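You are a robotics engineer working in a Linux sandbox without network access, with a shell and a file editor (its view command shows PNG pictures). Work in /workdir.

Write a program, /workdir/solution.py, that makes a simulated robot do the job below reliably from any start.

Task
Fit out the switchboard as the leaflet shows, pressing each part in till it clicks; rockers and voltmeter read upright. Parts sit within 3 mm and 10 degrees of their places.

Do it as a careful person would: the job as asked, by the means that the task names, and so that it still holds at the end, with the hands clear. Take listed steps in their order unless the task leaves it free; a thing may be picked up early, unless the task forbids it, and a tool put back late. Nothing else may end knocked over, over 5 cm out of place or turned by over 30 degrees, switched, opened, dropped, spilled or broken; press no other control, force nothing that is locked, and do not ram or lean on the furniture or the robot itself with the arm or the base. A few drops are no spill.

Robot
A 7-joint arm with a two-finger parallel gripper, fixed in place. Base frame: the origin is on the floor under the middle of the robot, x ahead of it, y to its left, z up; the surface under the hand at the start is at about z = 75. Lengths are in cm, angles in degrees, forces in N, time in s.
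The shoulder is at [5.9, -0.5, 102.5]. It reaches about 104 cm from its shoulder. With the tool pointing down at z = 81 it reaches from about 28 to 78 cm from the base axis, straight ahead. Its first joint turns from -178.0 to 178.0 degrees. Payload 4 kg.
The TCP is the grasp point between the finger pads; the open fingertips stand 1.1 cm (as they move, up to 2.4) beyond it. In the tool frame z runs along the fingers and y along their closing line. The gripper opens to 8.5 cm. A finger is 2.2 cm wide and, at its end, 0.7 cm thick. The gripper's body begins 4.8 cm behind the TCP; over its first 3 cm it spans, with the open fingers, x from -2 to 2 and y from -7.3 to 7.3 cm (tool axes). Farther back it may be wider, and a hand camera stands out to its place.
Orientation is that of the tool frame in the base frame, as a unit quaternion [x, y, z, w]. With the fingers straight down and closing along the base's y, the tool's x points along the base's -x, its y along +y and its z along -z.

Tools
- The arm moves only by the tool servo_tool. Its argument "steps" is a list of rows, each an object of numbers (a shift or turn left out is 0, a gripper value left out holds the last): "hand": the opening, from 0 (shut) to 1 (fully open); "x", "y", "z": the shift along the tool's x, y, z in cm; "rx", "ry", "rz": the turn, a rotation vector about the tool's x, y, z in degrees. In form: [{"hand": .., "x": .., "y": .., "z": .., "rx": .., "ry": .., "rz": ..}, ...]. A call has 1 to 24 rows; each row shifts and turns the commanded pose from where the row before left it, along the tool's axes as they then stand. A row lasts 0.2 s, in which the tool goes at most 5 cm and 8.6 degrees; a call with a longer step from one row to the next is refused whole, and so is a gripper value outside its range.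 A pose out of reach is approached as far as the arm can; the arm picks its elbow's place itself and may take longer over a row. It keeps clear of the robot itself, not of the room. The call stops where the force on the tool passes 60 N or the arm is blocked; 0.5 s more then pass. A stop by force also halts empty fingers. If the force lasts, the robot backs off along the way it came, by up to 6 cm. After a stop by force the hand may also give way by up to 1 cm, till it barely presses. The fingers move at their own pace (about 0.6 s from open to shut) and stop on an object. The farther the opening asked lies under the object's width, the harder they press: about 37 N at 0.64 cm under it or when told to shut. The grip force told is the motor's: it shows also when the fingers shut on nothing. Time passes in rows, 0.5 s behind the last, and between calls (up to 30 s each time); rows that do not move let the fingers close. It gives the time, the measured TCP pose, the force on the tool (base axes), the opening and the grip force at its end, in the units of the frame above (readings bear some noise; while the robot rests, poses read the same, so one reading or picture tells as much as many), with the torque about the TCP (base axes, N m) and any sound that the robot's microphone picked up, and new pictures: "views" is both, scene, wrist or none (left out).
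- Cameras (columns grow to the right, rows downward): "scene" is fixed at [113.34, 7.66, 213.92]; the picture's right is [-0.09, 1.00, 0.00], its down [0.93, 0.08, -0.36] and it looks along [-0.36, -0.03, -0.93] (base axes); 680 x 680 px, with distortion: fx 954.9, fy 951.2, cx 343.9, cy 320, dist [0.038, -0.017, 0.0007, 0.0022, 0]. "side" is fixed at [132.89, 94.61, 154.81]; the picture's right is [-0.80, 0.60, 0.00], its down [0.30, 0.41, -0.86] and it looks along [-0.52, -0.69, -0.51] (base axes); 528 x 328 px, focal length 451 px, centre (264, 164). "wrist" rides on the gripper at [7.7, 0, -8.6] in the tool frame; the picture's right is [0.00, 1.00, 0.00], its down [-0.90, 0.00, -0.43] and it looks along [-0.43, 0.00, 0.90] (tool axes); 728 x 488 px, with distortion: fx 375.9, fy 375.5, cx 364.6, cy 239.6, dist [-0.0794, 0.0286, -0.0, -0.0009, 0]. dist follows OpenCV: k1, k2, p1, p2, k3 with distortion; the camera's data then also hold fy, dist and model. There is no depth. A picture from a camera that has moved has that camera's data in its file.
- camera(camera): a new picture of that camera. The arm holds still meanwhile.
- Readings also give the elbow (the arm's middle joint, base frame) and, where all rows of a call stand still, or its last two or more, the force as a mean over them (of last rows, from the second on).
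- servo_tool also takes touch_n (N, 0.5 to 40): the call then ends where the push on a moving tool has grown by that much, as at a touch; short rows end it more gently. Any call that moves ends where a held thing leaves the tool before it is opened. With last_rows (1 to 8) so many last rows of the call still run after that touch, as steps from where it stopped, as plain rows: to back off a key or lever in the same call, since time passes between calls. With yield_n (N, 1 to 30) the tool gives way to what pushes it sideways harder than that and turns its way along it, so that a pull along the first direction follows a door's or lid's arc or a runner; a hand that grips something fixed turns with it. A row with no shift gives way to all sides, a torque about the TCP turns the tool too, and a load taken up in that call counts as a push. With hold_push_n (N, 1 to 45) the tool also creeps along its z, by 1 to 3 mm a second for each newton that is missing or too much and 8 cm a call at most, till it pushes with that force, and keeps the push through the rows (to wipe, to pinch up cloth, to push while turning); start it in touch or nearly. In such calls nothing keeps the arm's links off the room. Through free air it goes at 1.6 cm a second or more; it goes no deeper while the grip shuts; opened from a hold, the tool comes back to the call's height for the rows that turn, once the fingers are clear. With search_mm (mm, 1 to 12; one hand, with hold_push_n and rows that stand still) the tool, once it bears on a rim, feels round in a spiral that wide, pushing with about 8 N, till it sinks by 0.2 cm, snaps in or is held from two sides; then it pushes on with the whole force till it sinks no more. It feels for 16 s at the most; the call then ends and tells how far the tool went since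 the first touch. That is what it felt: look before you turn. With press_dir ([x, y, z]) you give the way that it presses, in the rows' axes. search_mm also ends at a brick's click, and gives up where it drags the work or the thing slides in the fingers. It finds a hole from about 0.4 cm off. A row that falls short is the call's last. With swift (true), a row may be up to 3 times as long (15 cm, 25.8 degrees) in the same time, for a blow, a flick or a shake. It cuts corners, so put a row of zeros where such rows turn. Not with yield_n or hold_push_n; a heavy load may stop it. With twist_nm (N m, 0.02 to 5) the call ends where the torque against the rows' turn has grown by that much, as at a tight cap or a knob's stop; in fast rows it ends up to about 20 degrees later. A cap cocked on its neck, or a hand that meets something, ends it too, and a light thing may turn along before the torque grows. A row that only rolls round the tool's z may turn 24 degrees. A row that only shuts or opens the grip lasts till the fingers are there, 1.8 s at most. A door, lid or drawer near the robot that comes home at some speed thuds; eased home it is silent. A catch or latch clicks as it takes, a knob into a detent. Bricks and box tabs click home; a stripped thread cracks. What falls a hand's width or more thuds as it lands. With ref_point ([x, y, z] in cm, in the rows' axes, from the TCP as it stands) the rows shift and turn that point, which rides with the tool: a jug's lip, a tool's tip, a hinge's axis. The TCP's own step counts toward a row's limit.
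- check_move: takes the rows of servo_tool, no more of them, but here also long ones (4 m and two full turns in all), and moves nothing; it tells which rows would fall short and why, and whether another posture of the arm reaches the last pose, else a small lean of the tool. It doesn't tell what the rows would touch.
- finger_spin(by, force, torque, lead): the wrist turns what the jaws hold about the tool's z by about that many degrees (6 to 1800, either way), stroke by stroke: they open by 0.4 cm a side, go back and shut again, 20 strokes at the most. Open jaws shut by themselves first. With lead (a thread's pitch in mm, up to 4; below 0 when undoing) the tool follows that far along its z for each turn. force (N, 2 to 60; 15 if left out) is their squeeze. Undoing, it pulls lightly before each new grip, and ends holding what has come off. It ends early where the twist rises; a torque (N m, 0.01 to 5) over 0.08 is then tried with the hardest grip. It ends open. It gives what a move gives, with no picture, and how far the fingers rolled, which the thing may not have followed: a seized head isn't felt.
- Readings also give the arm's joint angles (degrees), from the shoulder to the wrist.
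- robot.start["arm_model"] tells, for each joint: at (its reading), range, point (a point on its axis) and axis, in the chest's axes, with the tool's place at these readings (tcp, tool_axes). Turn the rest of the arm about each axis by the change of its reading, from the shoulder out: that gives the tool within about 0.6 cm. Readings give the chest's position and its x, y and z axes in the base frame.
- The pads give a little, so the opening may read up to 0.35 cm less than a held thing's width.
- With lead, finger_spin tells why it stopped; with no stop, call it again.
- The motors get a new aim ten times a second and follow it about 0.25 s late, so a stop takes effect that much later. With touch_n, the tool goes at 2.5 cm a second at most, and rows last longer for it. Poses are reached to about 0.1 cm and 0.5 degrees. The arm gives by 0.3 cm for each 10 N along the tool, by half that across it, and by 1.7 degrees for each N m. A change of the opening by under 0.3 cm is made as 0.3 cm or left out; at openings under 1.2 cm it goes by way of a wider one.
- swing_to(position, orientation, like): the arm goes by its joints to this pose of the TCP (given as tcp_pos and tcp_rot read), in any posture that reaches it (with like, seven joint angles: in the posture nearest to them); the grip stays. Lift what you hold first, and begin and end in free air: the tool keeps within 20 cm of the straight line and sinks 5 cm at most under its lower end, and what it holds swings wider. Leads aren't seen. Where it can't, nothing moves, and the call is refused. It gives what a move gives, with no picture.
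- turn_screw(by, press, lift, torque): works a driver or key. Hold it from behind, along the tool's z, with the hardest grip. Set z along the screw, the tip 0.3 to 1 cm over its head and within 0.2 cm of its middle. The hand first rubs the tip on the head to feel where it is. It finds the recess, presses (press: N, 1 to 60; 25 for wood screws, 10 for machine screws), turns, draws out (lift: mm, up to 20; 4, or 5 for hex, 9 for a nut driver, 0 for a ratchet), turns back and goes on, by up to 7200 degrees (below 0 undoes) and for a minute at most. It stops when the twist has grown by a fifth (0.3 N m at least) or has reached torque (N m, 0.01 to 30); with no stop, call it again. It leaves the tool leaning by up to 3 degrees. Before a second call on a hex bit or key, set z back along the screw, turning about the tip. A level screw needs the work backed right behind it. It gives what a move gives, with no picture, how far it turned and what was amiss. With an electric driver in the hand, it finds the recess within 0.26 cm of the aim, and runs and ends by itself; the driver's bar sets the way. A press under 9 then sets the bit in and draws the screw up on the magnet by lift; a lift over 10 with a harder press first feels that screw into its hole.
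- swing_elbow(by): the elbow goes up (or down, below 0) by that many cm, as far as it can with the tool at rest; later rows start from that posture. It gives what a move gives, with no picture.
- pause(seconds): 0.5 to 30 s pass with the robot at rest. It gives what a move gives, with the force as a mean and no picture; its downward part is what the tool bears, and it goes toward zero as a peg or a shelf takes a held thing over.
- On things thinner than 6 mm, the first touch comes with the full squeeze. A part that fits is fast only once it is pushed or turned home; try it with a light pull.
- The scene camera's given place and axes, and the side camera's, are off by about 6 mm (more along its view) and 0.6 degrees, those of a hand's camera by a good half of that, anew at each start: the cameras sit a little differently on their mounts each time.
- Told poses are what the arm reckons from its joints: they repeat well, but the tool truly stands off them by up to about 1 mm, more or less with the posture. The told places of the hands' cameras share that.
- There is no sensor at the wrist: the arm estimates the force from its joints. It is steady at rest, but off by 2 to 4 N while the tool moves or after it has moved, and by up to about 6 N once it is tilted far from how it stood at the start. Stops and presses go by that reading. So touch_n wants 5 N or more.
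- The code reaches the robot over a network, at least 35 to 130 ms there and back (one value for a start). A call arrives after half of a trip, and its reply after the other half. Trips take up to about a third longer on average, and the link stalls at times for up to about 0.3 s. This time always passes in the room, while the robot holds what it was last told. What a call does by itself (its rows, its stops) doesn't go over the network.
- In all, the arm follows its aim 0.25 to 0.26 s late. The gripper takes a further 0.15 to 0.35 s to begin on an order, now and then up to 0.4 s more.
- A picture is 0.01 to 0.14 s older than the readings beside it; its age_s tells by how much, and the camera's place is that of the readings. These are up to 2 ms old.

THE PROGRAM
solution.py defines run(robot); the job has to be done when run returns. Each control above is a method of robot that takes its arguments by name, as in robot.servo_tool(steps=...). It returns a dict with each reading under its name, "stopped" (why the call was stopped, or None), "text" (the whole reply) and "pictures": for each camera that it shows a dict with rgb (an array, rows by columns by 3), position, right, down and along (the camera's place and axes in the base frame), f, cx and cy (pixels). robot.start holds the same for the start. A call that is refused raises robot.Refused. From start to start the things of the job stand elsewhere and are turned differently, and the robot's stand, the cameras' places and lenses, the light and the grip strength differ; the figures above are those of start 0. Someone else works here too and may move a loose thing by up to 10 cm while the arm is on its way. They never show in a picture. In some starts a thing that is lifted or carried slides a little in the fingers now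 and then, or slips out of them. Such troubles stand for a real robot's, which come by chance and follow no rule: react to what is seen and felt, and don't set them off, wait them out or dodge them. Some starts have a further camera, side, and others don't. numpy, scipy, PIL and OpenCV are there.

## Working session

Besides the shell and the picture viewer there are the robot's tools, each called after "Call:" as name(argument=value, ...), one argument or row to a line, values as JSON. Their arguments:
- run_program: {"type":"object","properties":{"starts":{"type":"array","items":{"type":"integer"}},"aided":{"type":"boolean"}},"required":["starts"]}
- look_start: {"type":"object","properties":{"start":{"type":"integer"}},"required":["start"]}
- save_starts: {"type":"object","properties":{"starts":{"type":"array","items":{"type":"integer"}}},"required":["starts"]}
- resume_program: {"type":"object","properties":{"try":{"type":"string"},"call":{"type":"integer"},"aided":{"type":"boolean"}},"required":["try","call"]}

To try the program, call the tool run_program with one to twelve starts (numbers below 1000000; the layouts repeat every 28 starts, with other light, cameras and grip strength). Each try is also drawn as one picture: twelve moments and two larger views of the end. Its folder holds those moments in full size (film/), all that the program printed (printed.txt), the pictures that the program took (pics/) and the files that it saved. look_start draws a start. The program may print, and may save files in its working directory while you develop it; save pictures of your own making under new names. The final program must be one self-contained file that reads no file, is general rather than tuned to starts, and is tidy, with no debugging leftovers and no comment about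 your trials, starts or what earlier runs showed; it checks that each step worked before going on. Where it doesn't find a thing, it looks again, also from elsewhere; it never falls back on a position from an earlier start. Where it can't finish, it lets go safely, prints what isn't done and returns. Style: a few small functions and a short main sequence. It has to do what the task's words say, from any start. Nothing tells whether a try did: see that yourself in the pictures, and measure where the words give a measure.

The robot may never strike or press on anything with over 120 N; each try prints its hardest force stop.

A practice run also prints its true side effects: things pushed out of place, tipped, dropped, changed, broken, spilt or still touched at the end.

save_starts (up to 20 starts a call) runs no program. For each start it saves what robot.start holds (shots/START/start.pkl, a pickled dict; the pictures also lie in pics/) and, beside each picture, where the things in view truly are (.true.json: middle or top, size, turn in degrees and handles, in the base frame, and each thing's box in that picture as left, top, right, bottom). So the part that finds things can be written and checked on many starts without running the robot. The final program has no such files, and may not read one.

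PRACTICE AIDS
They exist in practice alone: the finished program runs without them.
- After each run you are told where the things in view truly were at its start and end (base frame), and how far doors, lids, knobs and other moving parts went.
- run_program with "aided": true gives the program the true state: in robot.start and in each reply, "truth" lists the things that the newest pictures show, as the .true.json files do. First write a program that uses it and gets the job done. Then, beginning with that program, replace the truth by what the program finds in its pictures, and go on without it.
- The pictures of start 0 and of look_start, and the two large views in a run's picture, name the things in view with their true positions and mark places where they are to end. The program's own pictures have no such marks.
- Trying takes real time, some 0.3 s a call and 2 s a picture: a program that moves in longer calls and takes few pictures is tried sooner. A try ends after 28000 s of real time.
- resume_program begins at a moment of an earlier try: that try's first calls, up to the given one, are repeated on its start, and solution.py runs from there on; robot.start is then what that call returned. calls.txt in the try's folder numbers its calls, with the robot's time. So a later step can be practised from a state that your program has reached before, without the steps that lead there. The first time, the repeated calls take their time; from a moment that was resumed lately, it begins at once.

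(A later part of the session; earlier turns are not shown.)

```bash
cd /workdir; cat src/c_see.py src/d_find.py
```

```text
# ---------------------------------------------------------------- pictures

MAT = np.array([0.46, 0.574, 0.614])    # the mat's colour in a balanced picture


def ramp(value, level, width):
    return np.clip((value - level) / width + 0.5, 0, 1)


def colour_left(warmth):
    """The share of the bare wood's or mat's colour that each pixel has."""
    wood = warmth[(warmth > 0.36) & (warmth < 0.6)]
    return warmth / np.where(warmth > 0, np.median(wood) if wood.size > 2000 else 0.45, -0.25)


def paint_map(rgb, glare, paint):
    """How much each pixel of a balanced picture looks like this paint, from 0 to 1."""
    r, g, b = cv2.split(rgb)
    top, low = np.maximum(np.maximum(r, g), b), np.minimum(np.minimum(r, g), b)
    scale = top + 0.02
    saturation, warmth = (top - low) / scale, (r - b) / scale
    rules = {
        "green": lambda: ramp((g - np.maximum(r, b)) / scale, 0.1, 0.1),
        "blue": lambda: ramp((b - g) / scale, 0.16, 0.1),
        "red": lambda: ramp((r - g - abs(g - b)) / scale, 0.2, 0.16),
        "yellow": lambda: ramp((g - b) / scale, 0.42, 0.1) * ramp(g / scale, 0.68, 0.06),
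        "orange": lambda: ramp(colour_left(warmth), 1.28, 0.5) * ramp((g - b) / (abs(r - b) + 0.02), 0.33, 0.1) * ramp(-g / scale, -0.8, 0.06),
        "black": lambda: ramp(-top - (top - low), -0.37, 0.12) * ramp(-saturation, -0.42, 0.14),
        "white": lambda: ramp(-abs(warmth - 0.06), -0.17, 0.08) * ramp(-saturation, -0.25, 0.08) * ramp(top, 0.42, 0.1),
        "mat": lambda: ramp(-abs(warmth + 0.25), -0.07, 0.05) * ramp(-abs((b - g) / scale - 0.06), -0.07, 0.04),
        "wood": lambda: ramp(-abs(warmth - 0.39), -0.19, 0.06) * ramp(g / scale, 0.66, 0.04) * ramp(top, 0.42, 0.1),
        "clear": lambda: np.maximum(ramp(-abs(colour_left(warmth) - 0.6), -0.24, 0.16) * ramp(top, 0.32, 0.1), glare),
        "smoke": lambda: -2.5 * np.log(scale) - 2 * colour_left(warmth),
        "dark": lambda: -2.5 * np.log(scale),
        "light": lambda: 2.5 * np.log(r + 0.02),
    }
    return rules["white" if paint == "metal" else paint]().astype(np.float32)


class View:
    """A colour-balanced picture with its camera."""

    def __init__(self, picture, mount=np.eye(4)):
        axes = np.column_stack([picture["right"], picture["down"], picture["along"]])
        self.told = pose(picture["position"], Rotation.from_matrix(axes).as_matrix())
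        self.camera = self.told @ mount
        self.K = np.array([[picture["f"], 0, picture["cx"]], [0, picture.get("fy", picture["f"]), picture["cy"]], [0, 0, 1]])
        self.distortion = np.array(picture.get("dist", [0] * 5), float)
        rgb = cv2.GaussianBlur(np.asarray(picture["rgb"], np.float32), (0, 0), 0.7)
        r, g, b = rgb[::3, ::3].reshape(-1, 3).T
        mat = (g > 1.12 * r) & (b > 1.05 * r) & (b < 1.25 * g) & (r > 35)
        seen = np.median([r[mat], g[mat], b[mat]], axis=1) if mat.mean() > 0.02 else 230 * MAT
        self.rgb = (rgb * MAT / seen).astype(np.float32)
        self.glare = ramp(rgb.min(2), 235, 20)
        self.free = np.ones(rgb.shape[:2], np.float32)    # 0 where the hand hides the view
        self.maps = {}

    @property
    def eye(self):
        return self.camera[:3, 3]

    def paint(self, paint):
        if paint not in self.maps:
            self.maps[paint] = paint_map(self.rgb, self.glare, paint)
        return self.maps[paint]

    def project(self, points):
        local = (np.asarray(points, float) - self.eye) @ self.camera[:3, :3]
        depth = np.maximum(local[..., 2], 0.1)
        x, y = np.clip(local[..., 0] / depth, -2.5, 2.5), np.clip(local[..., 1] / depth, -2.5, 2.5)
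        k1, k2, p1, p2, k3 = self.distortion
        r2 = x * x + y * y
        gain = 1 + r2 * (k1 + r2 * (k2 + r2 * k3))
        u = x * gain + 2 * p1 * x * y + p2 * (r2 + 2 * x * x)
        v = y * gain + 2 * p2 * x * y + p1 * (r2 + 2 * y * y)
        return np.stack([self.K[0, 0] * u + self.K[0, 2], self.K[1, 1] * v + self.K[1, 2]], -1)

    def point_at(self, pixel, height):
        """Where the pixel's ray meets a level plane."""
        x, y = cv2.undistortPoints(np.array([[pixel]], float), self.K, self.distortion).ravel()
        ray = self.camera[:3, :3] @ [x, y, 1]
        return self.eye + ray * (height - self.eye[2]) / min(ray[2], -0.05)

    def cover(self, image, corners, value, margin=0):
        """Fill the part of `image` that a convex body covers."""
        hull = cv2.convexHull(self.project(corners).round().astype(np.int32))
        cv2.fillConvexPoly(image, hull, value)
        if margin:
            cv2.polylines(image, [hull], True, value, 2 * margin)

    def shown(self, paint, points):
        """How much of the paint shows at these points in space."""
        return sample(self.paint(paint) * self.free, self.project(points))


def grid(frame, width, length, step):
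    """Points on the x-y plane of a frame: rows along its y, columns along its x."""
    x, y = np.meshgrid(*[np.arange(step / 2 - side / 2, side / 2, step) for side in (width, length)])
    return apply(frame, np.stack([x, y, 0 * x], -1))


def sample(image, pixels):
    pixels = np.asarray(pixels, np.float32)
    values = cv2.remap(image, pixels if pixels.ndim == 3 else pixels[None], None, cv2.INTER_LINEAR)
    return values if pixels.ndim == 3 else values[0]


# ---------------------------------------------------------------- fitting shapes to pictures

ANY_WAY = np.eye(6)
UPRIGHT = ANY_WAY[:, [0, 1, 2, 5]]
ON_TABLE = ANY_WAY[:, [0, 1, 5]]


def back_to_front(pieces, eye_height):
    """The pieces of a shape are convex and stacked along its z."""
    return sorted(pieces, key=lambda p: -max(p[1][:, 2].min() - eye_height, eye_height - p[1][:, 2].max()))


def within(polygon, points):
    sides, offsets = np.roll(polygon, -1, 0) - polygon, points[:, None] - polygon
    return (sides[:, 0] * offsets[..., 1] - sides[:, 1] * offsets[..., 0] >= 0).all(1)


def outline(view, pieces, T):
    """For each piece: its paint, points where its outline shows, their pixels and outward normals."""
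    def flat(points):
        return (points[:, :2] - view.eye[:2]) / np.maximum(view.eye[2] - points[:, 2:], 0.5)

    eye_height, layers = apply(inv(T), view.eye)[2], []
    for paint, corners in back_to_front(pieces, eye_height):
        if np.ptp(corners[:, 2]) > 0 or eye_height > corners[0, 2]:
            corners = apply(T, corners)
            layers.append((paint, corners[cv2.convexHull(flat(corners).astype(np.float32), returnPoints=False).ravel()]))
    for index, (paint, ring) in enumerate(layers):
        if paint is None:
            continue
        sides = np.roll(ring, -1, 0) - ring
        lengths = norm(sides, axis=1) + 1e-9
        ends = np.cumsum(lengths)
        steps = np.arange(0.1, ends[-1], 0.2)
        side = np.searchsorted(ends, steps)
        along = sides[side] / lengths[side, None]
        points = ring[side] + along * (steps - ends[side] + lengths[side])[:, None]
        tangent = flat(points + 0.01 * along) - flat(points)
        beyond = flat(points) + 0.004 * tangent[:, ::-1] * [1, -1] / (norm(tangent, axis=1, keepdims=True) + 1e-12)
        shows = np.ones(len(points), bool)
        for other, (other_paint, other_ring) in enumerate(layers):
            if other > index or (other < index and other_paint == paint):
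                shows &= ~within(flat(other_ring), beyond)
        pixels = view.project(points)
        tangent = view.project(points + 0.01 * along) - pixels
        normals = tangent[:, ::-1] * [-1, 1] / (norm(tangent, axis=1, keepdims=True) + 1e-12)
        shows &= np.minimum(sample(view.free, pixels + 3 * normals), sample(view.free, pixels - 3 * normals)) > 0.9
        if shows.any():
            yield paint, points[shows], pixels[shows], normals[shows]


def nearest_edges(view, paint, pixels, normals, reach):
    """How far along each normal the paint ends in the picture (NaN where it does not)."""
    steps = np.arange(-reach - 2.5, reach + 2.6, 0.5)
    line = pixels[:, None] + steps[:, None] * normals[:, None]
    colour, amount = sample(view.rgb, line), sample(view.paint(paint), line)
    slope = norm(colour[:, 6:-4] - colour[:, 4:-6], axis=2)
    drop = np.clip(amount[:, :-10] - amount[:, 10:], 0, 1) * (sample(view.free, line[:, 5:-5]) > 0.9)
    strength = slope * drop
    best = (strength * (1 - 0.5 * (steps[5:-5] / reach) ** 2)).argmax(1).clip(1, len(steps) - 12)
    rows = np.arange(len(best))
    before, peak, after = (strength[rows, best + k] for k in (-1, 0, 1))
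    fraction = np.clip(0.5 * (before - after) / np.minimum(before - 2 * peak + after, -1e-9), -2, 2)
    found = (drop[rows, best] > 0.15) & (slope[rows, best] > 0.012)
    return np.where(found, steps[5:-5][best] + 0.5 * fraction, np.nan)


def edge_equations(view, pieces, T, reach):
    """Outline points, how their pixels move outward as they shift, and how far out their edges lie."""
    rows = [(np.zeros((0, 3)), np.zeros((0, 3)), np.zeros(0))]
    for paint, points, pixels, normals in outline(view, pieces, T):
        gains = np.stack([((view.project(points + 0.01 * e) - pixels) * normals).sum(1) / 0.01 for e in (X, Y, Z)], 1)
        rows.append((points, gains, nearest_edges(view, paint, pixels, normals, reach)))
    return [np.concatenate(column) for column in zip(*rows)]


def twist_rows(points, gains, centre):
    return np.hstack([gains, np.cross(points - centre, gains)])


def robust_solve(A, b, scale, damping):
    A, b = A[np.isfinite(b)], b[np.isfinite(b)]
    x = np.zeros(A.shape[1])
    for spread in (3 * scale, 1.5 * scale, scale, scale):
        weighted = A.T / (1 + ((b - A @ x) / spread) ** 2) ** 2
        x = np.linalg.solve(weighted @ A + damping * np.eye(len(x)), weighted @ b)
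    return x


def refine(views, pieces, T, freedom=ANY_WAY, reaches=(9, 7, 5, 4, 3, 2)):
    """Move the shape, within its freedom, till its outline lies on the pictures' edges."""
    for reach in reaches:
        points, gains, offsets = map(np.concatenate, zip(*[edge_equations(v, pieces, T, reach) for v in views]))
        A = twist_rows(points, gains, T[:3, 3]) @ freedom
        T = twisted(T, freedom @ robust_solve(A, offsets, reach / 3, 30.0 * reach))
    return T


def support(views, pieces, T, reach=3):
    """The share of the shape's outline that the pictures bear out."""
    pieces = [(None if paint == "metal" and angle(T[:3, 2], Z) < 45 else paint, corners) for paint, corners in pieces]
    offsets = np.concatenate([edge_equations(view, pieces, T, reach)[2] for view in views])
    return np.nansum(np.exp(-(2 * offsets / reach) ** 2)) / (len(offsets) + 5)



# ---------------------------------------------------------------- finding things

HALF_TURN = pose(axes=turn(Z, 180))
NEEDLE = 225    # where the voltmeter's needle rests when the dial reads upright
CASE_STENCIL = [(-1, slab(29, 25, 0)), (1, slab(25, 21, 0))] + [(-4, corners) for _, corners in CASE[1:]]
LEAFLET_STENCIL = [(-2, slab(50, 6, 0, at=(0, 1))), (1, slab(42, 4, 0, at=(0, 2)))]
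HOLDER_STENCIL = [(1, slab(22, 3.4, 0))] + [(-3, slab(0.8, 2, 0, at=(k * PITCH, 0))) for k in range(-2, 3)]
COVER_STENCIL = [(-0.7, slab(27, 7.4, 0)), (1, slab(23.3, 4, 0))]

Fit = namedtuple("Fit", "score pose")


def best(fits):
    return max(fits, key=lambda fit: fit.score, default=Fit(0, None))


def best_fit(views, pieces, guesses, freedom, reaches=(7, 5, 4, 3, 2)):
    """The guess that the pictures bear out best once it is refined."""
    return best(Fit(support(views, pieces, T), T) for T in (refine(views, pieces, T, freedom, reaches) for T in guesses))


def peaks(chart, points, count, apart):
    """The highest values of a chart, and their points in space."""
    radius = round(apart / norm(points[0, 1] - points[0, 0]))
    for _ in range(count):
        _, value, _, cell = cv2.minMaxLoc(chart)
        yield value, points[cell[::-1]]
        cv2.circle(chart, cell, radius, -1e9, -1)


def matches(chart, points, stencil, yaws, count):
    """Level poses, best first, where a stencil of weighted areas takes in the most of a chart."""
    step, found, kept = norm(points[0, 1] - points[0, 0]), [], []
    reach = math.ceil(norm(stencil[0][1], axis=1).max() / step)
    for yaw in yaws:
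        kernel = np.zeros((2 * reach + 1,) * 2, np.float32)
        for weight, corners in stencil:
            cells = (corners @ turn(Z, yaw).T)[:, :2] / step + reach
            cv2.fillConvexPoly(kernel, cv2.convexHull(cells.round().astype(np.int32)), weight)
        scores = cv2.filter2D(chart, -1, kernel, borderType=cv2.BORDER_CONSTANT)
        found += [Fit(score, pose(point, turn(Z, yaw))) for score, point in peaks(scores, points, count, 4)]
    for score, T in sorted(found, key=lambda fit: -fit.score):
        if score > 0 and len(kept) < count and all(norm(T[:3, 3] - other[:3, 3]) > 4 for other in kept):
            kept.append(T)
    return kept


def find_case(view, shape=CASE):
    points = grid(pose(view.point_at(view.K[:2, 2], PANEL)), 130, 130, 0.4)
    guesses = matches(view.shown("white", points), points, CASE_STENCIL, range(0, 360, 4), 2)
    return best_fit([view], shape, guesses + [T @ HALF_TURN for T in guesses], ON_TABLE)


def calibrate(views, case):
    """The case's pose and the camera's offset from its told place that fit pictures from several sides."""
    mount = inv(views[0].told) @ views[0].camera
    for reach in (20, 16, 12, 8, 5, 3, 2):
        rows, offsets = [], []
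        for view in views:
            points, gains, offset = edge_equations(view, CASE, case, reach)
            axes = view.camera[:3, :3]
            rows.append(np.hstack([twist_rows(points, gains, case[:3, 3]) @ ON_TABLE,
                                   -twist_rows((points - view.eye) @ axes, gains @ axes, 0)]))
            offsets.append(offset)
        change = robust_solve(np.vstack(rows), np.concatenate(offsets), reach / 3, 30)
        case, mount = twisted(case, ON_TABLE @ change[:3]), mount @ twisted(np.eye(4), change[3:])
        for view in views:
            view.camera = view.told @ mount
    return case, mount


def find_leaflet(view, case):
    """It stands between the robot and the case, and faces the case."""
    points = grid(pose([*0.7 * case[:2, 3], TABLE + 0.2]), 90, 90, 0.4)
    yaws = heading(case[:3, 3]) + 90 + np.arange(-45, 46, 3)
    return best_fit([view], LEAFLET, matches(view.shown("white", points), points, LEAFLET_STENCIL, yaws, 2), ON_TABLE)


def find_boards(view, case):
    """The pose and size of the top of each wooden board."""
    points = grid(pose([*case[:2, 3], BOARD_TOP]), 110, 110, 0.25)
    wood = cv2.morphologyEx((view.shown("wood", points) > 0.5).astype(np.uint8), cv2.MORPH_OPEN, np.ones((3, 3)))
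    for contour in cv2.findContours(wood, cv2.RETR_EXTERNAL, cv2.CHAIN_APPROX_SIMPLE)[0]:
        if cv2.contourArea(contour) * 0.25 ** 2 > 150:
            middle, sides, yaw = cv2.minAreaRect(points[contour[:, 0, 1], contour[:, 0, 0], :2].astype(np.float32))
            yield pose([*middle, BOARD_TOP], turn(Z, yaw)), np.array(sides)


def find_holder(view, boards):
    """The ridge along the middle of a board in which the breakers stand in a row."""
    fits = []
    for board, _ in boards:
        points = grid(pose([*board[:2, 3], HOLDER_TOP + 1]), 28, 28, 0.2)
        chart = view.shown("wood", points) - view.shown("orange", points)
        for T in matches(chart, points, HOLDER_STENCIL, heading(board[:3, 0]) + np.array([0, 90]), 1):
            slots = view.shown("wood", apply(T, [(k * PITCH, 0, 0) for k in range(-2, 3)]))
            fits.append(Fit(-slots.mean() - 0.1 * norm(T[:2, 3] - board[:2, 3]), shifted(T, -Z)))
    return best(fits).pose


def find_spots(view, case):
    """Free places on the mat within easy reach, each with its free radius."""
    points = grid(pose([*SHOULDER[:2], TABLE]), 170, 170, 0.5)
    room = 0.5 * cv2.distanceTransform((view.shown("mat", points) > 0.5).astype(np.uint8), cv2.DIST_L2, 5)
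    merit = (np.minimum(room, 14) - 0.5 * abs(norm(points[..., :2] - SHOULDER[:2], axis=2) - 50)
             - 0.3 * norm(points - case[:3, 3], axis=2) - 1e3 * (room < 6))
    return [(point, room[tuple(np.argwhere((points == point).all(2))[0])])
            for value, point in peaks(merit, points, 16, 7) if value > -500]


@lru_cache(maxsize=None)
def looks(kind):
    """A part's turns, and how it looks from afar in each: 6 cm square, its head's paint and its black apart."""
    part, spins = one_of(kind), range(0, 360, 24) if kind in ("rocker", "breaker") else [0]
    heights = np.linspace(1, -1, 64 if len(spins) > 1 else 160)
    turns = [facing(turn(Z, 137.5 * k) @ [math.sqrt(1 - z * z), 0, z]) @ turn(Z, spin)
             for k, z in enumerate(heights) for spin in spins]
    middle, images = part.pieces[-1][1].mean(0), []
    for R in turns:
        image = np.zeros((144, 144, 3), np.uint8)
        for paint, corners in back_to_front(part.pieces, 1000 * R[2, 2]):
            cells = (((corners - middle) @ R.T)[:, :2] * 24 + 71.5).round().astype(np.int32)
            cv2.fillConvexPoly(image, cv2.convexHull(cells), (0, 255, 0) if paint == "black" else (255, 0, 0))
        images.append(cv2.resize(image, (36, 36), interpolation=cv2.INTER_AREA)[..., :2].transpose(2, 0, 1).ravel())
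    return np.array(turns), np.array(images, np.float32), middle


def attitudes(view, part, spot, floor):
    """A few unlike poses in which the part would look as the picture does at the spot."""
    turns, images, middle = looks(part.kind)
    frame = pose(spot, facing(unit(view.eye - spot)))
    points = grid(frame, 9, 9, 1 / 6)
    seen = sample(view.free, view.project(points))
    paints = np.stack([2 * view.shown(paint, points) - seen for paint in (part.pieces[-1][0], "black")])
    scores = np.lib.stride_tricks.sliding_window_view(paints, (2, 36, 36)).reshape(19 * 19, -1) @ images.T
    telling = (1, 2) if part.kind in ("rocker", "breaker") else (2,)
    ranked, kept = np.argsort(-scores.max(0)), []
    upright = ranked[turns[ranked, :, 2] @ frame[2, :3] > 0.94]
    for k in [upright[0], *ranked[:60]]:
        R = frame[:3, :3] @ turns[k]
        if len(kept) < 6 and all(max(angle(R[:, i], T[:3, i]) for i in telling) > 30 for T in kept):
            row, column = divmod(scores[:, k].argmax(), 19)
            T = pose(apply(frame, [(column - 9) / 6, (row - 9) / 6, 0]) - R @ middle, R)
            ray = view.eye - T[:3, 3]
            kept.append(shifted(T, ray * (floor - apply(T, part.corners)[:, 2].min()) / ray[2]))
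    return kept


def likeness(views, part, T):
    """The support for a pose; the ends of the long cover count as much as its sides."""
    whole = support(views, part.pieces, T)
    return (whole + support(views, part.pieces + [(None, slab(21, 7, 0, 2.9))], T)) / 2 if part.kind == "cover" else whole


def settle(bench, views, part, T, reaches=(9, 7, 5, 4, 3, 2)):
    """The part's pose refined from T. It has to rest on something, and most likely does so squarely."""
    if part.kind == "breaker" and bench.in_holder(T[:3, 3]) and angle(T[:3, 2], Z) < 1:
        fit = best_fit(views, part.head, [T], ANY_WAY[:, :2], reaches)
        return Fit(fit.score + 0.4, fit.pose)
    T = refine(views, part.pieces, T, ANY_WAY, reaches)
    fits = [Fit(0, T)]
    up = T[:3, :3] @ max([Z] + part.lying, key=lambda up: T[2, :3] @ up)
    if angle(up, Z) < 20:
        pivot = pose(apply(T, part.pieces[-1][1].mean(0)))
        square = refine(views, part.pieces, pivot @ pose(axes=facing(up).T) @ inv(pivot) @ T, UPRIGHT, reaches[-3:])
        fits.append(Fit(0.07, square))
    return best(Fit(bonus + likeness(views, part, T) - bench.unrest(apply(T, part.corners)), T) for bonus, T in fits)


def cover_sightings(bench, views, part, points, allowed):
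    seen = sum(sample(view.free, view.project(points)) for view in views)
    chart = allowed * sum(view.shown("clear", points) for view in views) / np.maximum(seen, 1)
    for T in matches(chart, points, COVER_STENCIL, range(0, 180, 4), 2):
        leanings = [T @ pose([x, 0, -0.7], turn(X, roll)) @ pose([0, 0, -1.4]) for roll in (0, -16, 16) for x in (0, -1.2, 1.2)]
        yield best(settle(bench, views, part, guess, (12, 9, 6, 4, 3, 2)) for guess in leanings)


def top_colour(views, T):
    top = apply(T, face((-0.2, -0.9, 1.85), (0.2, 0.2, 1.85)))
    r, g, b = np.median(np.vstack([sample(view.rgb, view.project(top)) for view in views]), axis=0)
    return "blue" if b > r else "red" if g - b < 0.3 * (r - b) else "orange"


def holder_sightings(bench, views, part):
    """Fits of the breakers of this colour that stand in the holder, each found by its button."""
    for slot in (bench.holder @ pose([k * PITCH, 0, 0]) for k in range(-2, 3)):
        showing = [view for view in views if in_sight([view], slot[:3, 3])]
        if not showing:
            continue
        points = grid(slot @ pose(BUTTON[2] * Z), 2.4, 3.2, 0.05)
        specks = [cv2.morphologyEx(view.shown("dark", points), cv2.MORPH_TOPHAT, np.ones((13, 13))) for view in showing]
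        guesses = [pose(button, slot[:3, :3]) @ spin @ pose(-BUTTON) for spin in (np.eye(4), HALF_TURN)
                   for depth, button in peaks(cv2.blur(np.min(specks, 0), (7, 7)), points, 2, 0.3) if depth > 0.35]
        fit = best(settle(bench, showing, part, T, (3, 2, 2)) for T in guesses if norm(T[:3, 3] - slot[:3, 3]) < 1)
        if fit.score and top_colour(showing, fit.pose) == part.pieces[-1][0]:
            yield fit


def sightings(bench, views, part, centre, size, on_case=False):
    """Fits of whatever looks like the part within a square round the centre."""
    view, size = views[0], size + 24 * (part.kind == "cover")
    points = grid(pose([*centre[:2], (PANEL if on_case else BOARD_TOP) + 1.7]), size, size, 0.25)
    allowed = bench.unexplained(view, points, on_case)
    if part.kind == "cover":
        yield from cover_sightings(bench, views, part, points, allowed)
        return
    if part.kind == "breaker" and bench.holder is not None:
        yield from holder_sightings(bench, views, part)
    for paint in ["white", "black"] if part.kind == "voltmeter" else [part.pieces[-1][0]]:
        chart = view.shown(paint, points) * allowed
        chart = cv2.blur(chart, (4, 4) if part.kind == "breaker" else (7, 7)) - 1.3 * cv2.blur(chart, (45, 45))
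        for share, spot in peaks(chart, points, 9 if paint == "black" else 5, 2.8):
            if share < 0.15:
                break
            if part.kind == "breaker" and bench.in_holder(spot):
                continue
            fit = best(settle(bench, views, part, T) for T in attitudes(view, part, spot, bench.floor(spot[None], 0)[0]))
            if part.kind in ("rocker", "breaker"):
                fit = best([fit, settle(bench, views, part, fit.pose @ HALF_TURN, (5, 4, 3, 2))])
            yield fit


def in_sight(views, point):
    return all(sample(view.free, view.project(point + slab(3, 3, 0))).min() > 0.9 for view in views)


def update_parts(bench, views, centre, size, wanted=None, on_case=False):
    """Check the loose parts in sight and search for those that are missing, no two in one place.

    Returns the parts that were seen.
    """
    claims, seen = [], []
    for part in bench.parts:
        if part.seated or not (part is wanted or part.where is None or in_sight(views, part.centre)):
            continue
        fits = [] if part.where is None else [settle(bench, views, part, part.where, (5, 4, 3, 2))]
        if best(fits).score < 0.6 or (part is wanted and part.kind != "breaker"):
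            fits += sightings(bench, views, part, centre, size, on_case and part is wanted)
        for score, T in fits:
            stayed = part.where is not None and norm(apply(T, part.middle) - part.centre) < 1.5
            if score > (0.4 if stayed else 0.5 if part is wanted else 0.55):
                claims.append((score + 0.1 * stayed, part, T))
    for _, part, T in sorted(claims, key=lambda claim: -claim[0]):
        if part not in seen and all(norm(apply(T, part.middle) - other.centre) > 2.3 for other in seen):
            part.where = T
            seen.append(part)
    for other in bench.others(None):
        if not other.seated and other not in seen and any(norm(other.centre - part.centre) < 2.3 for part in seen):
            other.where = None
    return seen


def needle_turn(views, T):
    """How far the voltmeter's dial is turned from T, by its red needle; None if that does not show."""
    turns, radii = np.arange(0, 360, 2), np.linspace(0.5, 1.25, 8)
    rays = np.array([[turn(Z, NEEDLE + a) @ [r, 0, 1.23] for r in radii] for a in turns])
    colour = np.mean([sample(view.rgb, view.project(apply(T, rays))) for view in views], axis=(0, 2))
    redness = colour[:, 0] - colour[:, 1]
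    redness -= np.median(redness)
    reddest = turns[redness.argmax()]
    return reddest if redness.max() > max(0.015, 2 * redness[abs(wrap(turns - reddest)) > 30].max()) else None


def lettering_turn(views, T):
    """0 or 180: a rocker's name stands just below its middle, with a blank above; None if that does not show."""
    ink = np.zeros(2)
    for view in views:
        bands = [view.project(grid(T @ pose([0, y, 1.27 + 0.13 * y]), 1.7, 0.6, 0.05)) for y in (-0.45, 0.45)]
        if min(sample(view.free, band).min() for band in bands) > 0.9:
            ink += [abs(np.diff(sample(view.rgb, band).mean(2), axis=1)).mean() for band in bands]
    return 180 * ink.argmax() if ink.max() > 1.6 * ink.min() + 0.002 else None


def read_way_up(views, part):
    """Turn the part's pose to the way that its face reads, if that matters and can be seen."""
    reader = {"voltmeter": needle_turn, "rocker": lettering_turn}.get(part.kind)
    facing_us = [view for view in views if angle(view.eye - part.centre, part.where[:3, 2]) < 50]
    spin = 0 if reader is None else reader(facing_us, part.where) if facing_us else None
    part.readable = spin is not None
    if spin:
        part.where = part.where @ pose(axes=turn(Z, spin))
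        if part.kind == "rocker":
            part.where = refine(views, part.pieces, part.where, UPRIGHT if part.where[2, 2] > 0.999 else ANY_WAY, (4, 3, 2))
```

```bash
cd /workdir; cat src/e_body.py src/f_bench.py src/g_plan.py
```

```text
# ---------------------------------------------------------------- the robot's body

SHOULDER = np.array([6.0, 0.0, 102.5])
UPPER_ARM, FOREARM, HAND, LONGEST = 42.08, 31.43, 30.95, 72.3
HAND_CAMERA = pose([7.7, 0, -8.6], turn(Y, -25.5))    # in the tool frame, looking along its z
FLIP = np.diag([-1.0, -1, 1])


def azimuth(point):
    return heading(point - SHOULDER)


def stretch(T):
    """The distance from shoulder to wrist."""
    return norm(T[..., :3, 3] - HAND * T[..., :3, 2] - SHOULDER, axis=-1)


def joint_angles(tools):
    """The joint angles, elbow up, for a stack of the tool's poses."""
    wrist, length = tools[:, :3, 3] - HAND * tools[:, :3, 2] - SHOULDER, stretch(tools)
    elbow = np.arccos(np.clip((length ** 2 - UPPER_ARM ** 2 - FOREARM ** 2) / (2 * UPPER_ARM * FOREARM), -1, 1))
    lift = np.arccos(wrist[:, 2] / length) - np.arctan2(FOREARM * np.sin(elbow), UPPER_ARM + FOREARM * np.cos(elbow))
    bearing = np.arctan2(wrist[:, 1], wrist[:, 0])
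    forearm = Rotation.from_euler("ZY", np.c_[bearing, lift + elbow]).as_matrix()
    M = forearm.transpose(0, 2, 1) @ tools[:, :3, :3] @ FLIP
    return np.degrees(np.c_[bearing, lift, 0 * lift, elbow, -np.arctan2(M[:, 1, 2], M[:, 0, 2]),
                            np.arccos(np.clip(M[:, 2, 2], -1, 1)), -np.arctan2(M[:, 2, 1], -M[:, 2, 0])])


def within_reach(tools, slack=0):
    wrist_free = (abs(joint_angles(tools)[:, 4:] - [0, 65, 0]) < np.array([130, 46, 164]) + slack).all(1)
    return wrist_free & (24 < stretch(tools)) & (stretch(tools) < LONGEST)


def joints(tool, slack=0):
    """The joint angles for a pose of the tool; None if it is beyond the arm."""
    return joint_angles(tool[None])[0] if within_reach(tool[None], slack)[0] else None


def tool_pose(q):
    upper, fore = turn(Z, q[0]) @ turn(Y, q[1]), turn(Z, q[0]) @ turn(Y, q[1] + q[3])
    R = fore @ turn(Z, -q[4]) @ turn(Y, q[5]) @ turn(Z, -q[6]) @ FLIP
    return pose(SHOULDER + UPPER_ARM * upper[:, 2] + FOREARM * fore[:, 2] + HAND * R[:, 2], R)


def pointing_down(yaw, tilt):
    """The tool's axes with its camera toward `yaw` and raised by `tilt`."""
    return turn(Z, yaw) @ turn(Y, -tilt) @ np.diag([1.0, -1, -1])


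def fingertip(gap):
    """How far the fingers end beyond the TCP."""
    return math.sqrt(5.75 ** 2 - (gap / 2 - 0.57) ** 2) - 3.3


def finger_links(gap):
    """Each link of the two fingers: its half width along the tool's x, and its outline in y and z."""
    y, z = gap / 2, fingertip(gap)
    crank = math.radians(39 - 5.4 * gap)
    knuckle = (3.76 + 3.17 * math.cos(crank), -8.35 + 3.17 * math.sin(crank))
    links = [(1.1, [(y, z), (y + 0.7, z), (y + 0.7, z - 3.75), (y, z - 3.75)]),
             (0.7, [(y + 0.7, z - 0.6), (y + 1.2, z - 1), (y + 1.5, z - 3.2), (y + 0.7, z - 3.2)]),
             (1.35, [(y + 0.7, z - 3), (y + 1.6, z - 3.1), (y + 3.1, z - 4.8), (y + 3, z - 5.6), (y + 0.2, z - 5), (y + 0.2, z - 3.8)]),
             (1.95, [(y + 0.2, z - 4), (y + 1.3, z - 4), (2, -8), (0.7, -7.6)]),
             (0.9, [(y + 3.15, z - 5), knuckle, (3, -9), (y + 1.5, z - 5)])]
    return [(half, np.array(line) * [side, 1]) for half, line in links for side in (-1, 1)]


@lru_cache(maxsize=None)
def hand_points(gap):
    """Points on the fingers, palm, wrist and camera, in the tool frame."""
    points = [disc(7.6, -7.8, -10, -12, -14)[::3], disc(9.6, -16, -20, -25, -30, -36)[::3],
              apply(HAND_CAMERA, face((-2.4, -2.4, -3), (2.4, 2.4, 0))[::6])]
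    for half, line in finger_links(gap):
        spacing = 0.45 if line[:, 1].max() > -1.5 else 1.4
        for a, b in zip(line, np.roll(line, -1, 0)):
            edge = np.linspace(a, b, math.ceil(norm(b - a) / spacing), endpoint=False)
            points += [np.c_[np.full(len(edge), x), edge] for x in (-half, 0, half)]
    return np.vstack(points)


def forearm_points(q):
    upper, fore = turn(Z, q[0]) @ turn(Y, q[1]), turn(Z, q[0]) @ turn(Y, q[1] + q[3])
    return apply(pose(SHOULDER + UPPER_ARM * upper[:, 2], fore), FOREARM_SKIN)


FOREARM_SKIN = disc(11, 0, 8, 16, 24, 32)[::4]


# ---------------------------------------------------------------- what is known of the bench

def block(T, corners):
    """The box, or cylinder, round some corners: its frame's inverse, half sizes and rounding."""
    low, high = corners.min(0), corners.max(0)
    return inv(T @ pose((low + high) / 2)), (high - low) / 2, (high - low)[0] / 2 * (len(corners) > 24)


class Room:
    """Blocks on the table that the hand has to keep off."""

    def __init__(self, blocks, floor=TABLE):
        self.frames, self.halves, self.roundings = (np.array(column) for column in zip(*blocks))
        self.floor = floor

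    def clearance(self, points, limit=2.0):
        """The least distance from the points to any block or the floor, up to a limit; below 0 inside."""
        least = min(limit, points[:, 2].min() - self.floor)
        if least < 0:
            return least
        outside = abs(self.frames[:, :3, :3] @ points.T + self.frames[:, :3, 3:]) - self.halves[..., None]
        which, point = np.nonzero(outside.max(1) < least)
        rounding, (x, y, z) = self.roundings[which], outside[which, :, point].T
        x, y = x + rounding, y + rounding
        side = np.hypot(np.maximum(x, 0), np.maximum(y, 0)) + np.minimum(np.maximum(x, y), 0) - rounding
        return (np.hypot(np.maximum(side, 0), np.maximum(z, 0)) + np.minimum(np.maximum(side, z), 0)).min(initial=least)

    def hides(self, eye, points):
        """Whether a block stands between the eye and each point."""
        hidden = np.zeros(points.shape[:-1], bool)
        for frame, half in zip(self.frames, self.halves):
            start = apply(frame, eye)
            way = apply(frame, points) - start + 1e-9
            a, b = (-half - start) / way, (half - start) / way
            hidden |= np.minimum(a, b).max(-1).clip(0) < np.maximum(a, b).min(-1).clip(None, 1)
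        return hidden


@dataclass
class Bench:
    parts: list
    case: np.ndarray = None
    leaflet: np.ndarray = None
    holder: np.ndarray = None
    boards: list = field(default_factory=list)
    spots: list = field(default_factory=list)    # free places on the mat, each with its radius

    def seat(self, part, spin=0):
        return self.case @ pose(part.seat, turn(Z, spin))

    def case_shape(self):
        """The case as it now looks, with the parts that are in it."""
        return CASE + [(paint, apply(inv(self.case) @ part.where, corners + 0.01 * Z))
                       for part in self.parts if part.seated for paint, corners in part.head]

    def move_case(self, case):
        for part in self.parts:
            if part.seated:
                part.where = case @ inv(self.case) @ part.where
        self.case = case

    def floor(self, points, margin):
        """The height of what lies under each point, with the boards and the case grown by a margin."""
        heights = np.full(len(points), TABLE)
        for T, size in self.boards + [(self.case, np.array([25, 21]))]:
            heights[(abs(apply(inv(T), points)[:, :2]) < size / 2 + margin).all(1)] = T[2, 3]
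        return heights

    def unrest(self, corners):
        """A penalty for a body that would float, or sink into the mat or a board."""
        floating = (corners[:, 2] - self.floor(corners, 0.8)).min()
        sunk = (np.minimum(self.floor(corners, -0.8), BOARD_TOP) - corners[:, 2]).max()
        return 0.4 * np.clip(max(floating, sunk) - 0.3, 0, 0.6)

    def in_holder(self, point):
        return self.holder is not None and (abs(apply(inv(self.holder), point)[:2]) < [11, 1.8]).all()

    def others(self, part):
        return [other for other in self.parts if other is not part and other.where is not None]

    def leaflet_blocks(self):
        face_on = self.leaflet @ pose(axes=LEAFLET_LEAN)
        return [block(face_on, slab(44.5, 32, -3, 0.8, at=(0, 14.85))), block(self.leaflet, slab(44.5, 11, 0, 24, at=(0, 17.5)))]

    def unexplained(self, view, points, on_case):
        """Whether the view of each point is free of the leaflet, the seated parts and, unless on it, the case."""
        blocks = self.leaflet_blocks() + [block(self.case, slab(25, 21, 0, -4))] * (not on_case)
        blocks += [block(part.where, 1.1 * corners) for part in self.parts if part.seated for _, corners in part.pieces]
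        return ~Room(blocks).hides(view.eye, points)

    def room(self, without=None, floor=TABLE):
        blocks = self.leaflet_blocks() + [block(self.case, slab(25.1, 21.1, 0, -9))]
        blocks += [block(self.case, slab(0.5, 3.3, 0, 0.75, at=(x, BREAKER_ROW))) for x in (-11.05, 11.05)]
        blocks += [block(T, slab(*(size + 1), 0, -5)) for T, size in self.boards]
        if self.holder is not None:
            blocks.append(block(self.holder, slab(23, 4.8, 0, -5)))
        blocks += [block(other.where, corners) for other in self.others(without) for _, corners in other.pieces]
        return Room(blocks, floor)


# ---------------------------------------------------------------- planning

HOVER = 3.0    # how far from its end a careful approach begins
Holds = namedtuple("Holds", "poses widths merits firm")    # each pose is the tool's in the part's frame
Move = namedtuple("Move", "hold width opening goal final")


@lru_cache(maxsize=None)
def holds(kind):
    """All the ways in which the fingers can sit on a part."""
    rows = []
    for grip in one_of(kind).grips:
        middle = grip.zone.mean(0)
        for y, tilt in itertools.product((grip.axis, -grip.axis), np.arange(0, 360, 7.5)):
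            z = turn(y, tilt) @ (X if y[2] else -Z)
            R = np.column_stack([np.cross(y, z), y, z])
            across, _, along = ((grip.zone - middle) @ R).T
            for bite, aside in itertools.product((-0.15, 0.05, 0.3, 0.55, 0.8, 1.1), (0, -0.5, 0.5)):
                share = np.mean((abs(across - aside) < 1.1) & (along < bite))
                if share > 0.33:
                    hold = pose(middle + R @ [aside, 0, bite - fingertip(grip.width)], R)
                    rows.append((hold, grip.width, share - 0.3 * abs(aside) - 0.04 * norm(middle[:2]), grip.firm))
    return Holds(*map(np.array, zip(*rows)))


def tilt_of(tools):
    return np.degrees(np.arccos(np.clip(-tools[..., 2, 2], -1, 1)))


def strain(tools):
    """A penalty for poses that twist the wrist or stretch the arm; infinite if they can't be come down to."""
    stack = tools.reshape(-1, 4, 4)
    above = pose(HOVER * Z) @ stack
    cost = 0.04 * np.maximum(stretch(above) - 68, 0) + abs(joint_angles(stack)[:, [4, 6]]).sum(1) / 1500
    return np.where(within_reach(stack) & within_reach(above), cost, np.inf).reshape(tools.shape[:-2])


def raised(tool, by):
    """The tool lifted, as nearly straight up as the pads can slide."""
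    return shifted(tool, by * unit(Z - tool[2, 1] * tool[:3, 1]))


def crowding(room, tool, width, opening):
    """A penalty for gripping or letting go close to other things; infinite if the hand would touch them."""
    shut, apart = hand_points(round(width, 1)), hand_points(round(opening, 1))
    points = [apply(tool, shut), *[apply(raised(tool, by), apart) for by in (0, 1.2, HOVER)],
              forearm_points(joint_angles(tool[None])[0])]
    clear = room.clearance(np.vstack(points), 0.7)
    return 1.2 * (0.7 - clear) if clear > 0.12 else math.inf


def approach(room, tool, width):
    """The penalty for taking a part at this pose, and the opening to come down with."""
    roomy = crowding(room, tool, width, width + 1.5)
    if roomy < 0.3:
        return roomy, width + 1.5
    return min((roomy, width + 1.5), (crowding(room, tool, width, width + 0.8) + 0.3, width + 0.8))


def best_first(merits, penalty):
    """Indices by falling merit less penalty. The longer the search takes, the sooner it settles for one."""
    judged = []
    for tried, index in enumerate(np.argsort(-merits)[:min(np.isfinite(merits).sum(), 3000)]):
        while judged and judged[0][0] <= tried / 1500 - merits[index]:
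            yield heapq.heappop(judged)[1]
        cost = penalty(index)
        if cost < math.inf:
            heapq.heappush(judged, (cost - merits[index], index))
    yield from (index for _, index in sorted(judged))


def pickings(room, part, where):
    """The merit of each hold where the part now is, and a function for its penalty and opening."""
    options = holds(part.kind)
    tools, merits = where @ options.poses, np.full(len(options.poses), -np.inf)
    steep = tilt_of(tools) < 62
    merits[steep] = options.merits[steep] - strain(tools[steep]) - (tilt_of(tools[steep]) / 70) ** 3
    return merits, lru_cache(maxsize=None)(lambda i: approach(room, tools[i], options.widths[i]))


def seating(bench, room, part):
    """A function that gives the best way to take the part from a pose and press it in with the same hold."""
    options, seats = holds(part.kind), np.array([bench.seat(part, spin) for spin in part.spins])
    tilts, costs = tilt_of(options.poses), np.full((len(options.poses), len(seats)), np.inf)
    fit = options.firm & (tilts < (65 if part.kind == "breaker" else 31))
    costs[fit] = strain(seats @ options.poses[fit, None]) + 0.012 * tilts[fit, None]
    if part.kind == "breaker":
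        costs[:, 1] += 1.5    # the leaflet shows its button toward the rockers
    goals = seats[costs.argmin(1)]
    placing = lru_cache(maxsize=None)(lambda i: crowding(room, goals[i] @ options.poses[i], options.widths[i], options.widths[i] + 0.8))

    def move_from(where):
        merits, picking = pickings(room, part, where)
        for i in best_first(merits - costs.min(1), lambda i: placing(i) + (placing(i) < math.inf and picking(i)[0])):
            return Move(options.poses[i], options.widths[i], picking(i)[1], goals[i], True)
        return None

    return move_from


def resting_places(bench, room, part, hold, width, up):
    """Poses on the mat, handiest first, where the held part can be let go with `up` pointing up."""
    attitude = pose(axes=facing(up).T) @ pose(-part.middle)
    attitude[2, 3] -= apply(attitude, part.corners)[:, 2].min()
    needed = 3.5 + norm(part.corners - part.middle, axis=1).max()
    spots = [spot for spot, free in bench.spots if free > min(needed, 13.5)
             and all(norm(other.centre - spot) > needed + 3 for other in bench.others(part))]
    if not spots:
        return
    goals = np.array([pose(spot, turn(Z, yaw)) @ attitude for spot in spots for yaw in range(0, 360, 15)])
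    merits = -strain(goals @ hold) - np.arange(len(goals)) / 1200 - 0.006 * abs(stretch(goals @ hold) - 54)
    for index in best_first(merits, lambda index: crowding(room, goals[index] @ hold, width, width + 1.2)):
        yield goals[index]


def move_to_mat(bench, room, part, where, ups, next_move):
    """The best way to set the part on the mat with one of `ups` pointing up, so that `next_move` is possible."""
    options, (merits, picking), ups = holds(part.kind), pickings(room, part, where), np.array(ups)
    level = abs(options.poses[:, :3, 1] @ ups.T)
    tilts = np.degrees(np.arccos(np.clip(-options.poses[:, :3, 2] @ ups.T, -1, 1)))
    costs = np.where((level < 0.2) & (tilts < 72), level + (tilts / 70) ** 3, np.inf)
    ups = ups[costs.argmin(1)]

    def penalty(i):
        lowest = (apply(options.poses[i], hand_points(round(options.widths[i], 1))) @ ups[i]).min()
        clear = lowest - (part.corners @ ups[i]).min()
        return picking(i)[0] + max(0, 0.8 - clear) if clear > 0.25 else math.inf

    for i in itertools.islice(best_first(merits - costs.min(1), penalty), 4):
        hold, width = options.poses[i], options.widths[i]
        for goal in itertools.islice(resting_places(bench, room, part, hold, width, ups[i]), 0, 25, 6):
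            if next_move(goal):
                return Move(hold, width, picking(i)[1], goal, False)
    return None


def plan(bench, part):
    """The next move: into the seat; else upright onto the mat; else onto the mat on its side."""
    room = bench.room(part)
    seat_it = seating(bench, room, part)

    def stand_it(where):
        return move_to_mat(bench, room, part, where, [Z], seat_it)

    return ((part.readable and seat_it(part.where)) or stand_it(part.where)
            or (part.lying and move_to_mat(bench, room, part, part.where, part.lying, stand_it)))


def viewpoint(room, target, distance, yaw=0):
    """A free pose of the tool with its camera over the target, looking down as nearly as the arm allows."""
    for tilt, swing in itertools.product((25, 33, 41, 49, 57, 12, 0), (0, 30, -30, 60, -60)):
        camera = pose(target, pointing_down(azimuth(target) + yaw + swing, tilt)) @ pose(axes=HAND_CAMERA[:3, :3])
        tool = camera @ pose([-0.13 * distance, 0, -distance]) @ inv(HAND_CAMERA)
        q = joints(tool)
        if q is not None and stretch(tool) < LONGEST - 1 and room.clearance(body_points(q, 8.5)) > 1.5:
            return tool
    return None


def body_points(q, gap, load=()):
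    return np.vstack([apply(tool_pose(q), np.vstack([hand_points(round(gap, 1)), *load])), forearm_points(q)])


def lifted(tool, height):
    """The tool at no less than this height, drawn in as far as the arm's reach needs."""
    tool = shifted(tool, max(height - tool[2, 3], 0) * Z)
    while stretch(tool) > LONGEST - 0.01:
        tool = shifted(tool, -0.3 * turn(Z, azimuth(tool[:3, 3])) @ X)
    return tool


def route(room, start, end, gap, load):
    """Poses that lead from start to end: up, across by the joints, and down, no higher than needed."""
    for rise in (0, 2, 4, 7, 11, 16, 22, 30):
        height = min(start[2, 3], end[2, 3]) + rise
        qs = [joints(lifted(tool, height), slack=8) for tool in (start, end)]
        if qs[0] is None or qs[1] is None:
            continue
        across = np.linspace(*qs, 2 + int(abs(qs[1] - qs[0]).max() / 3))
        if all(room.clearance(body_points(q, gap, load)) > 1 for q in across):
            return [tool_pose(q) for q in across] + [end]
    return None
```

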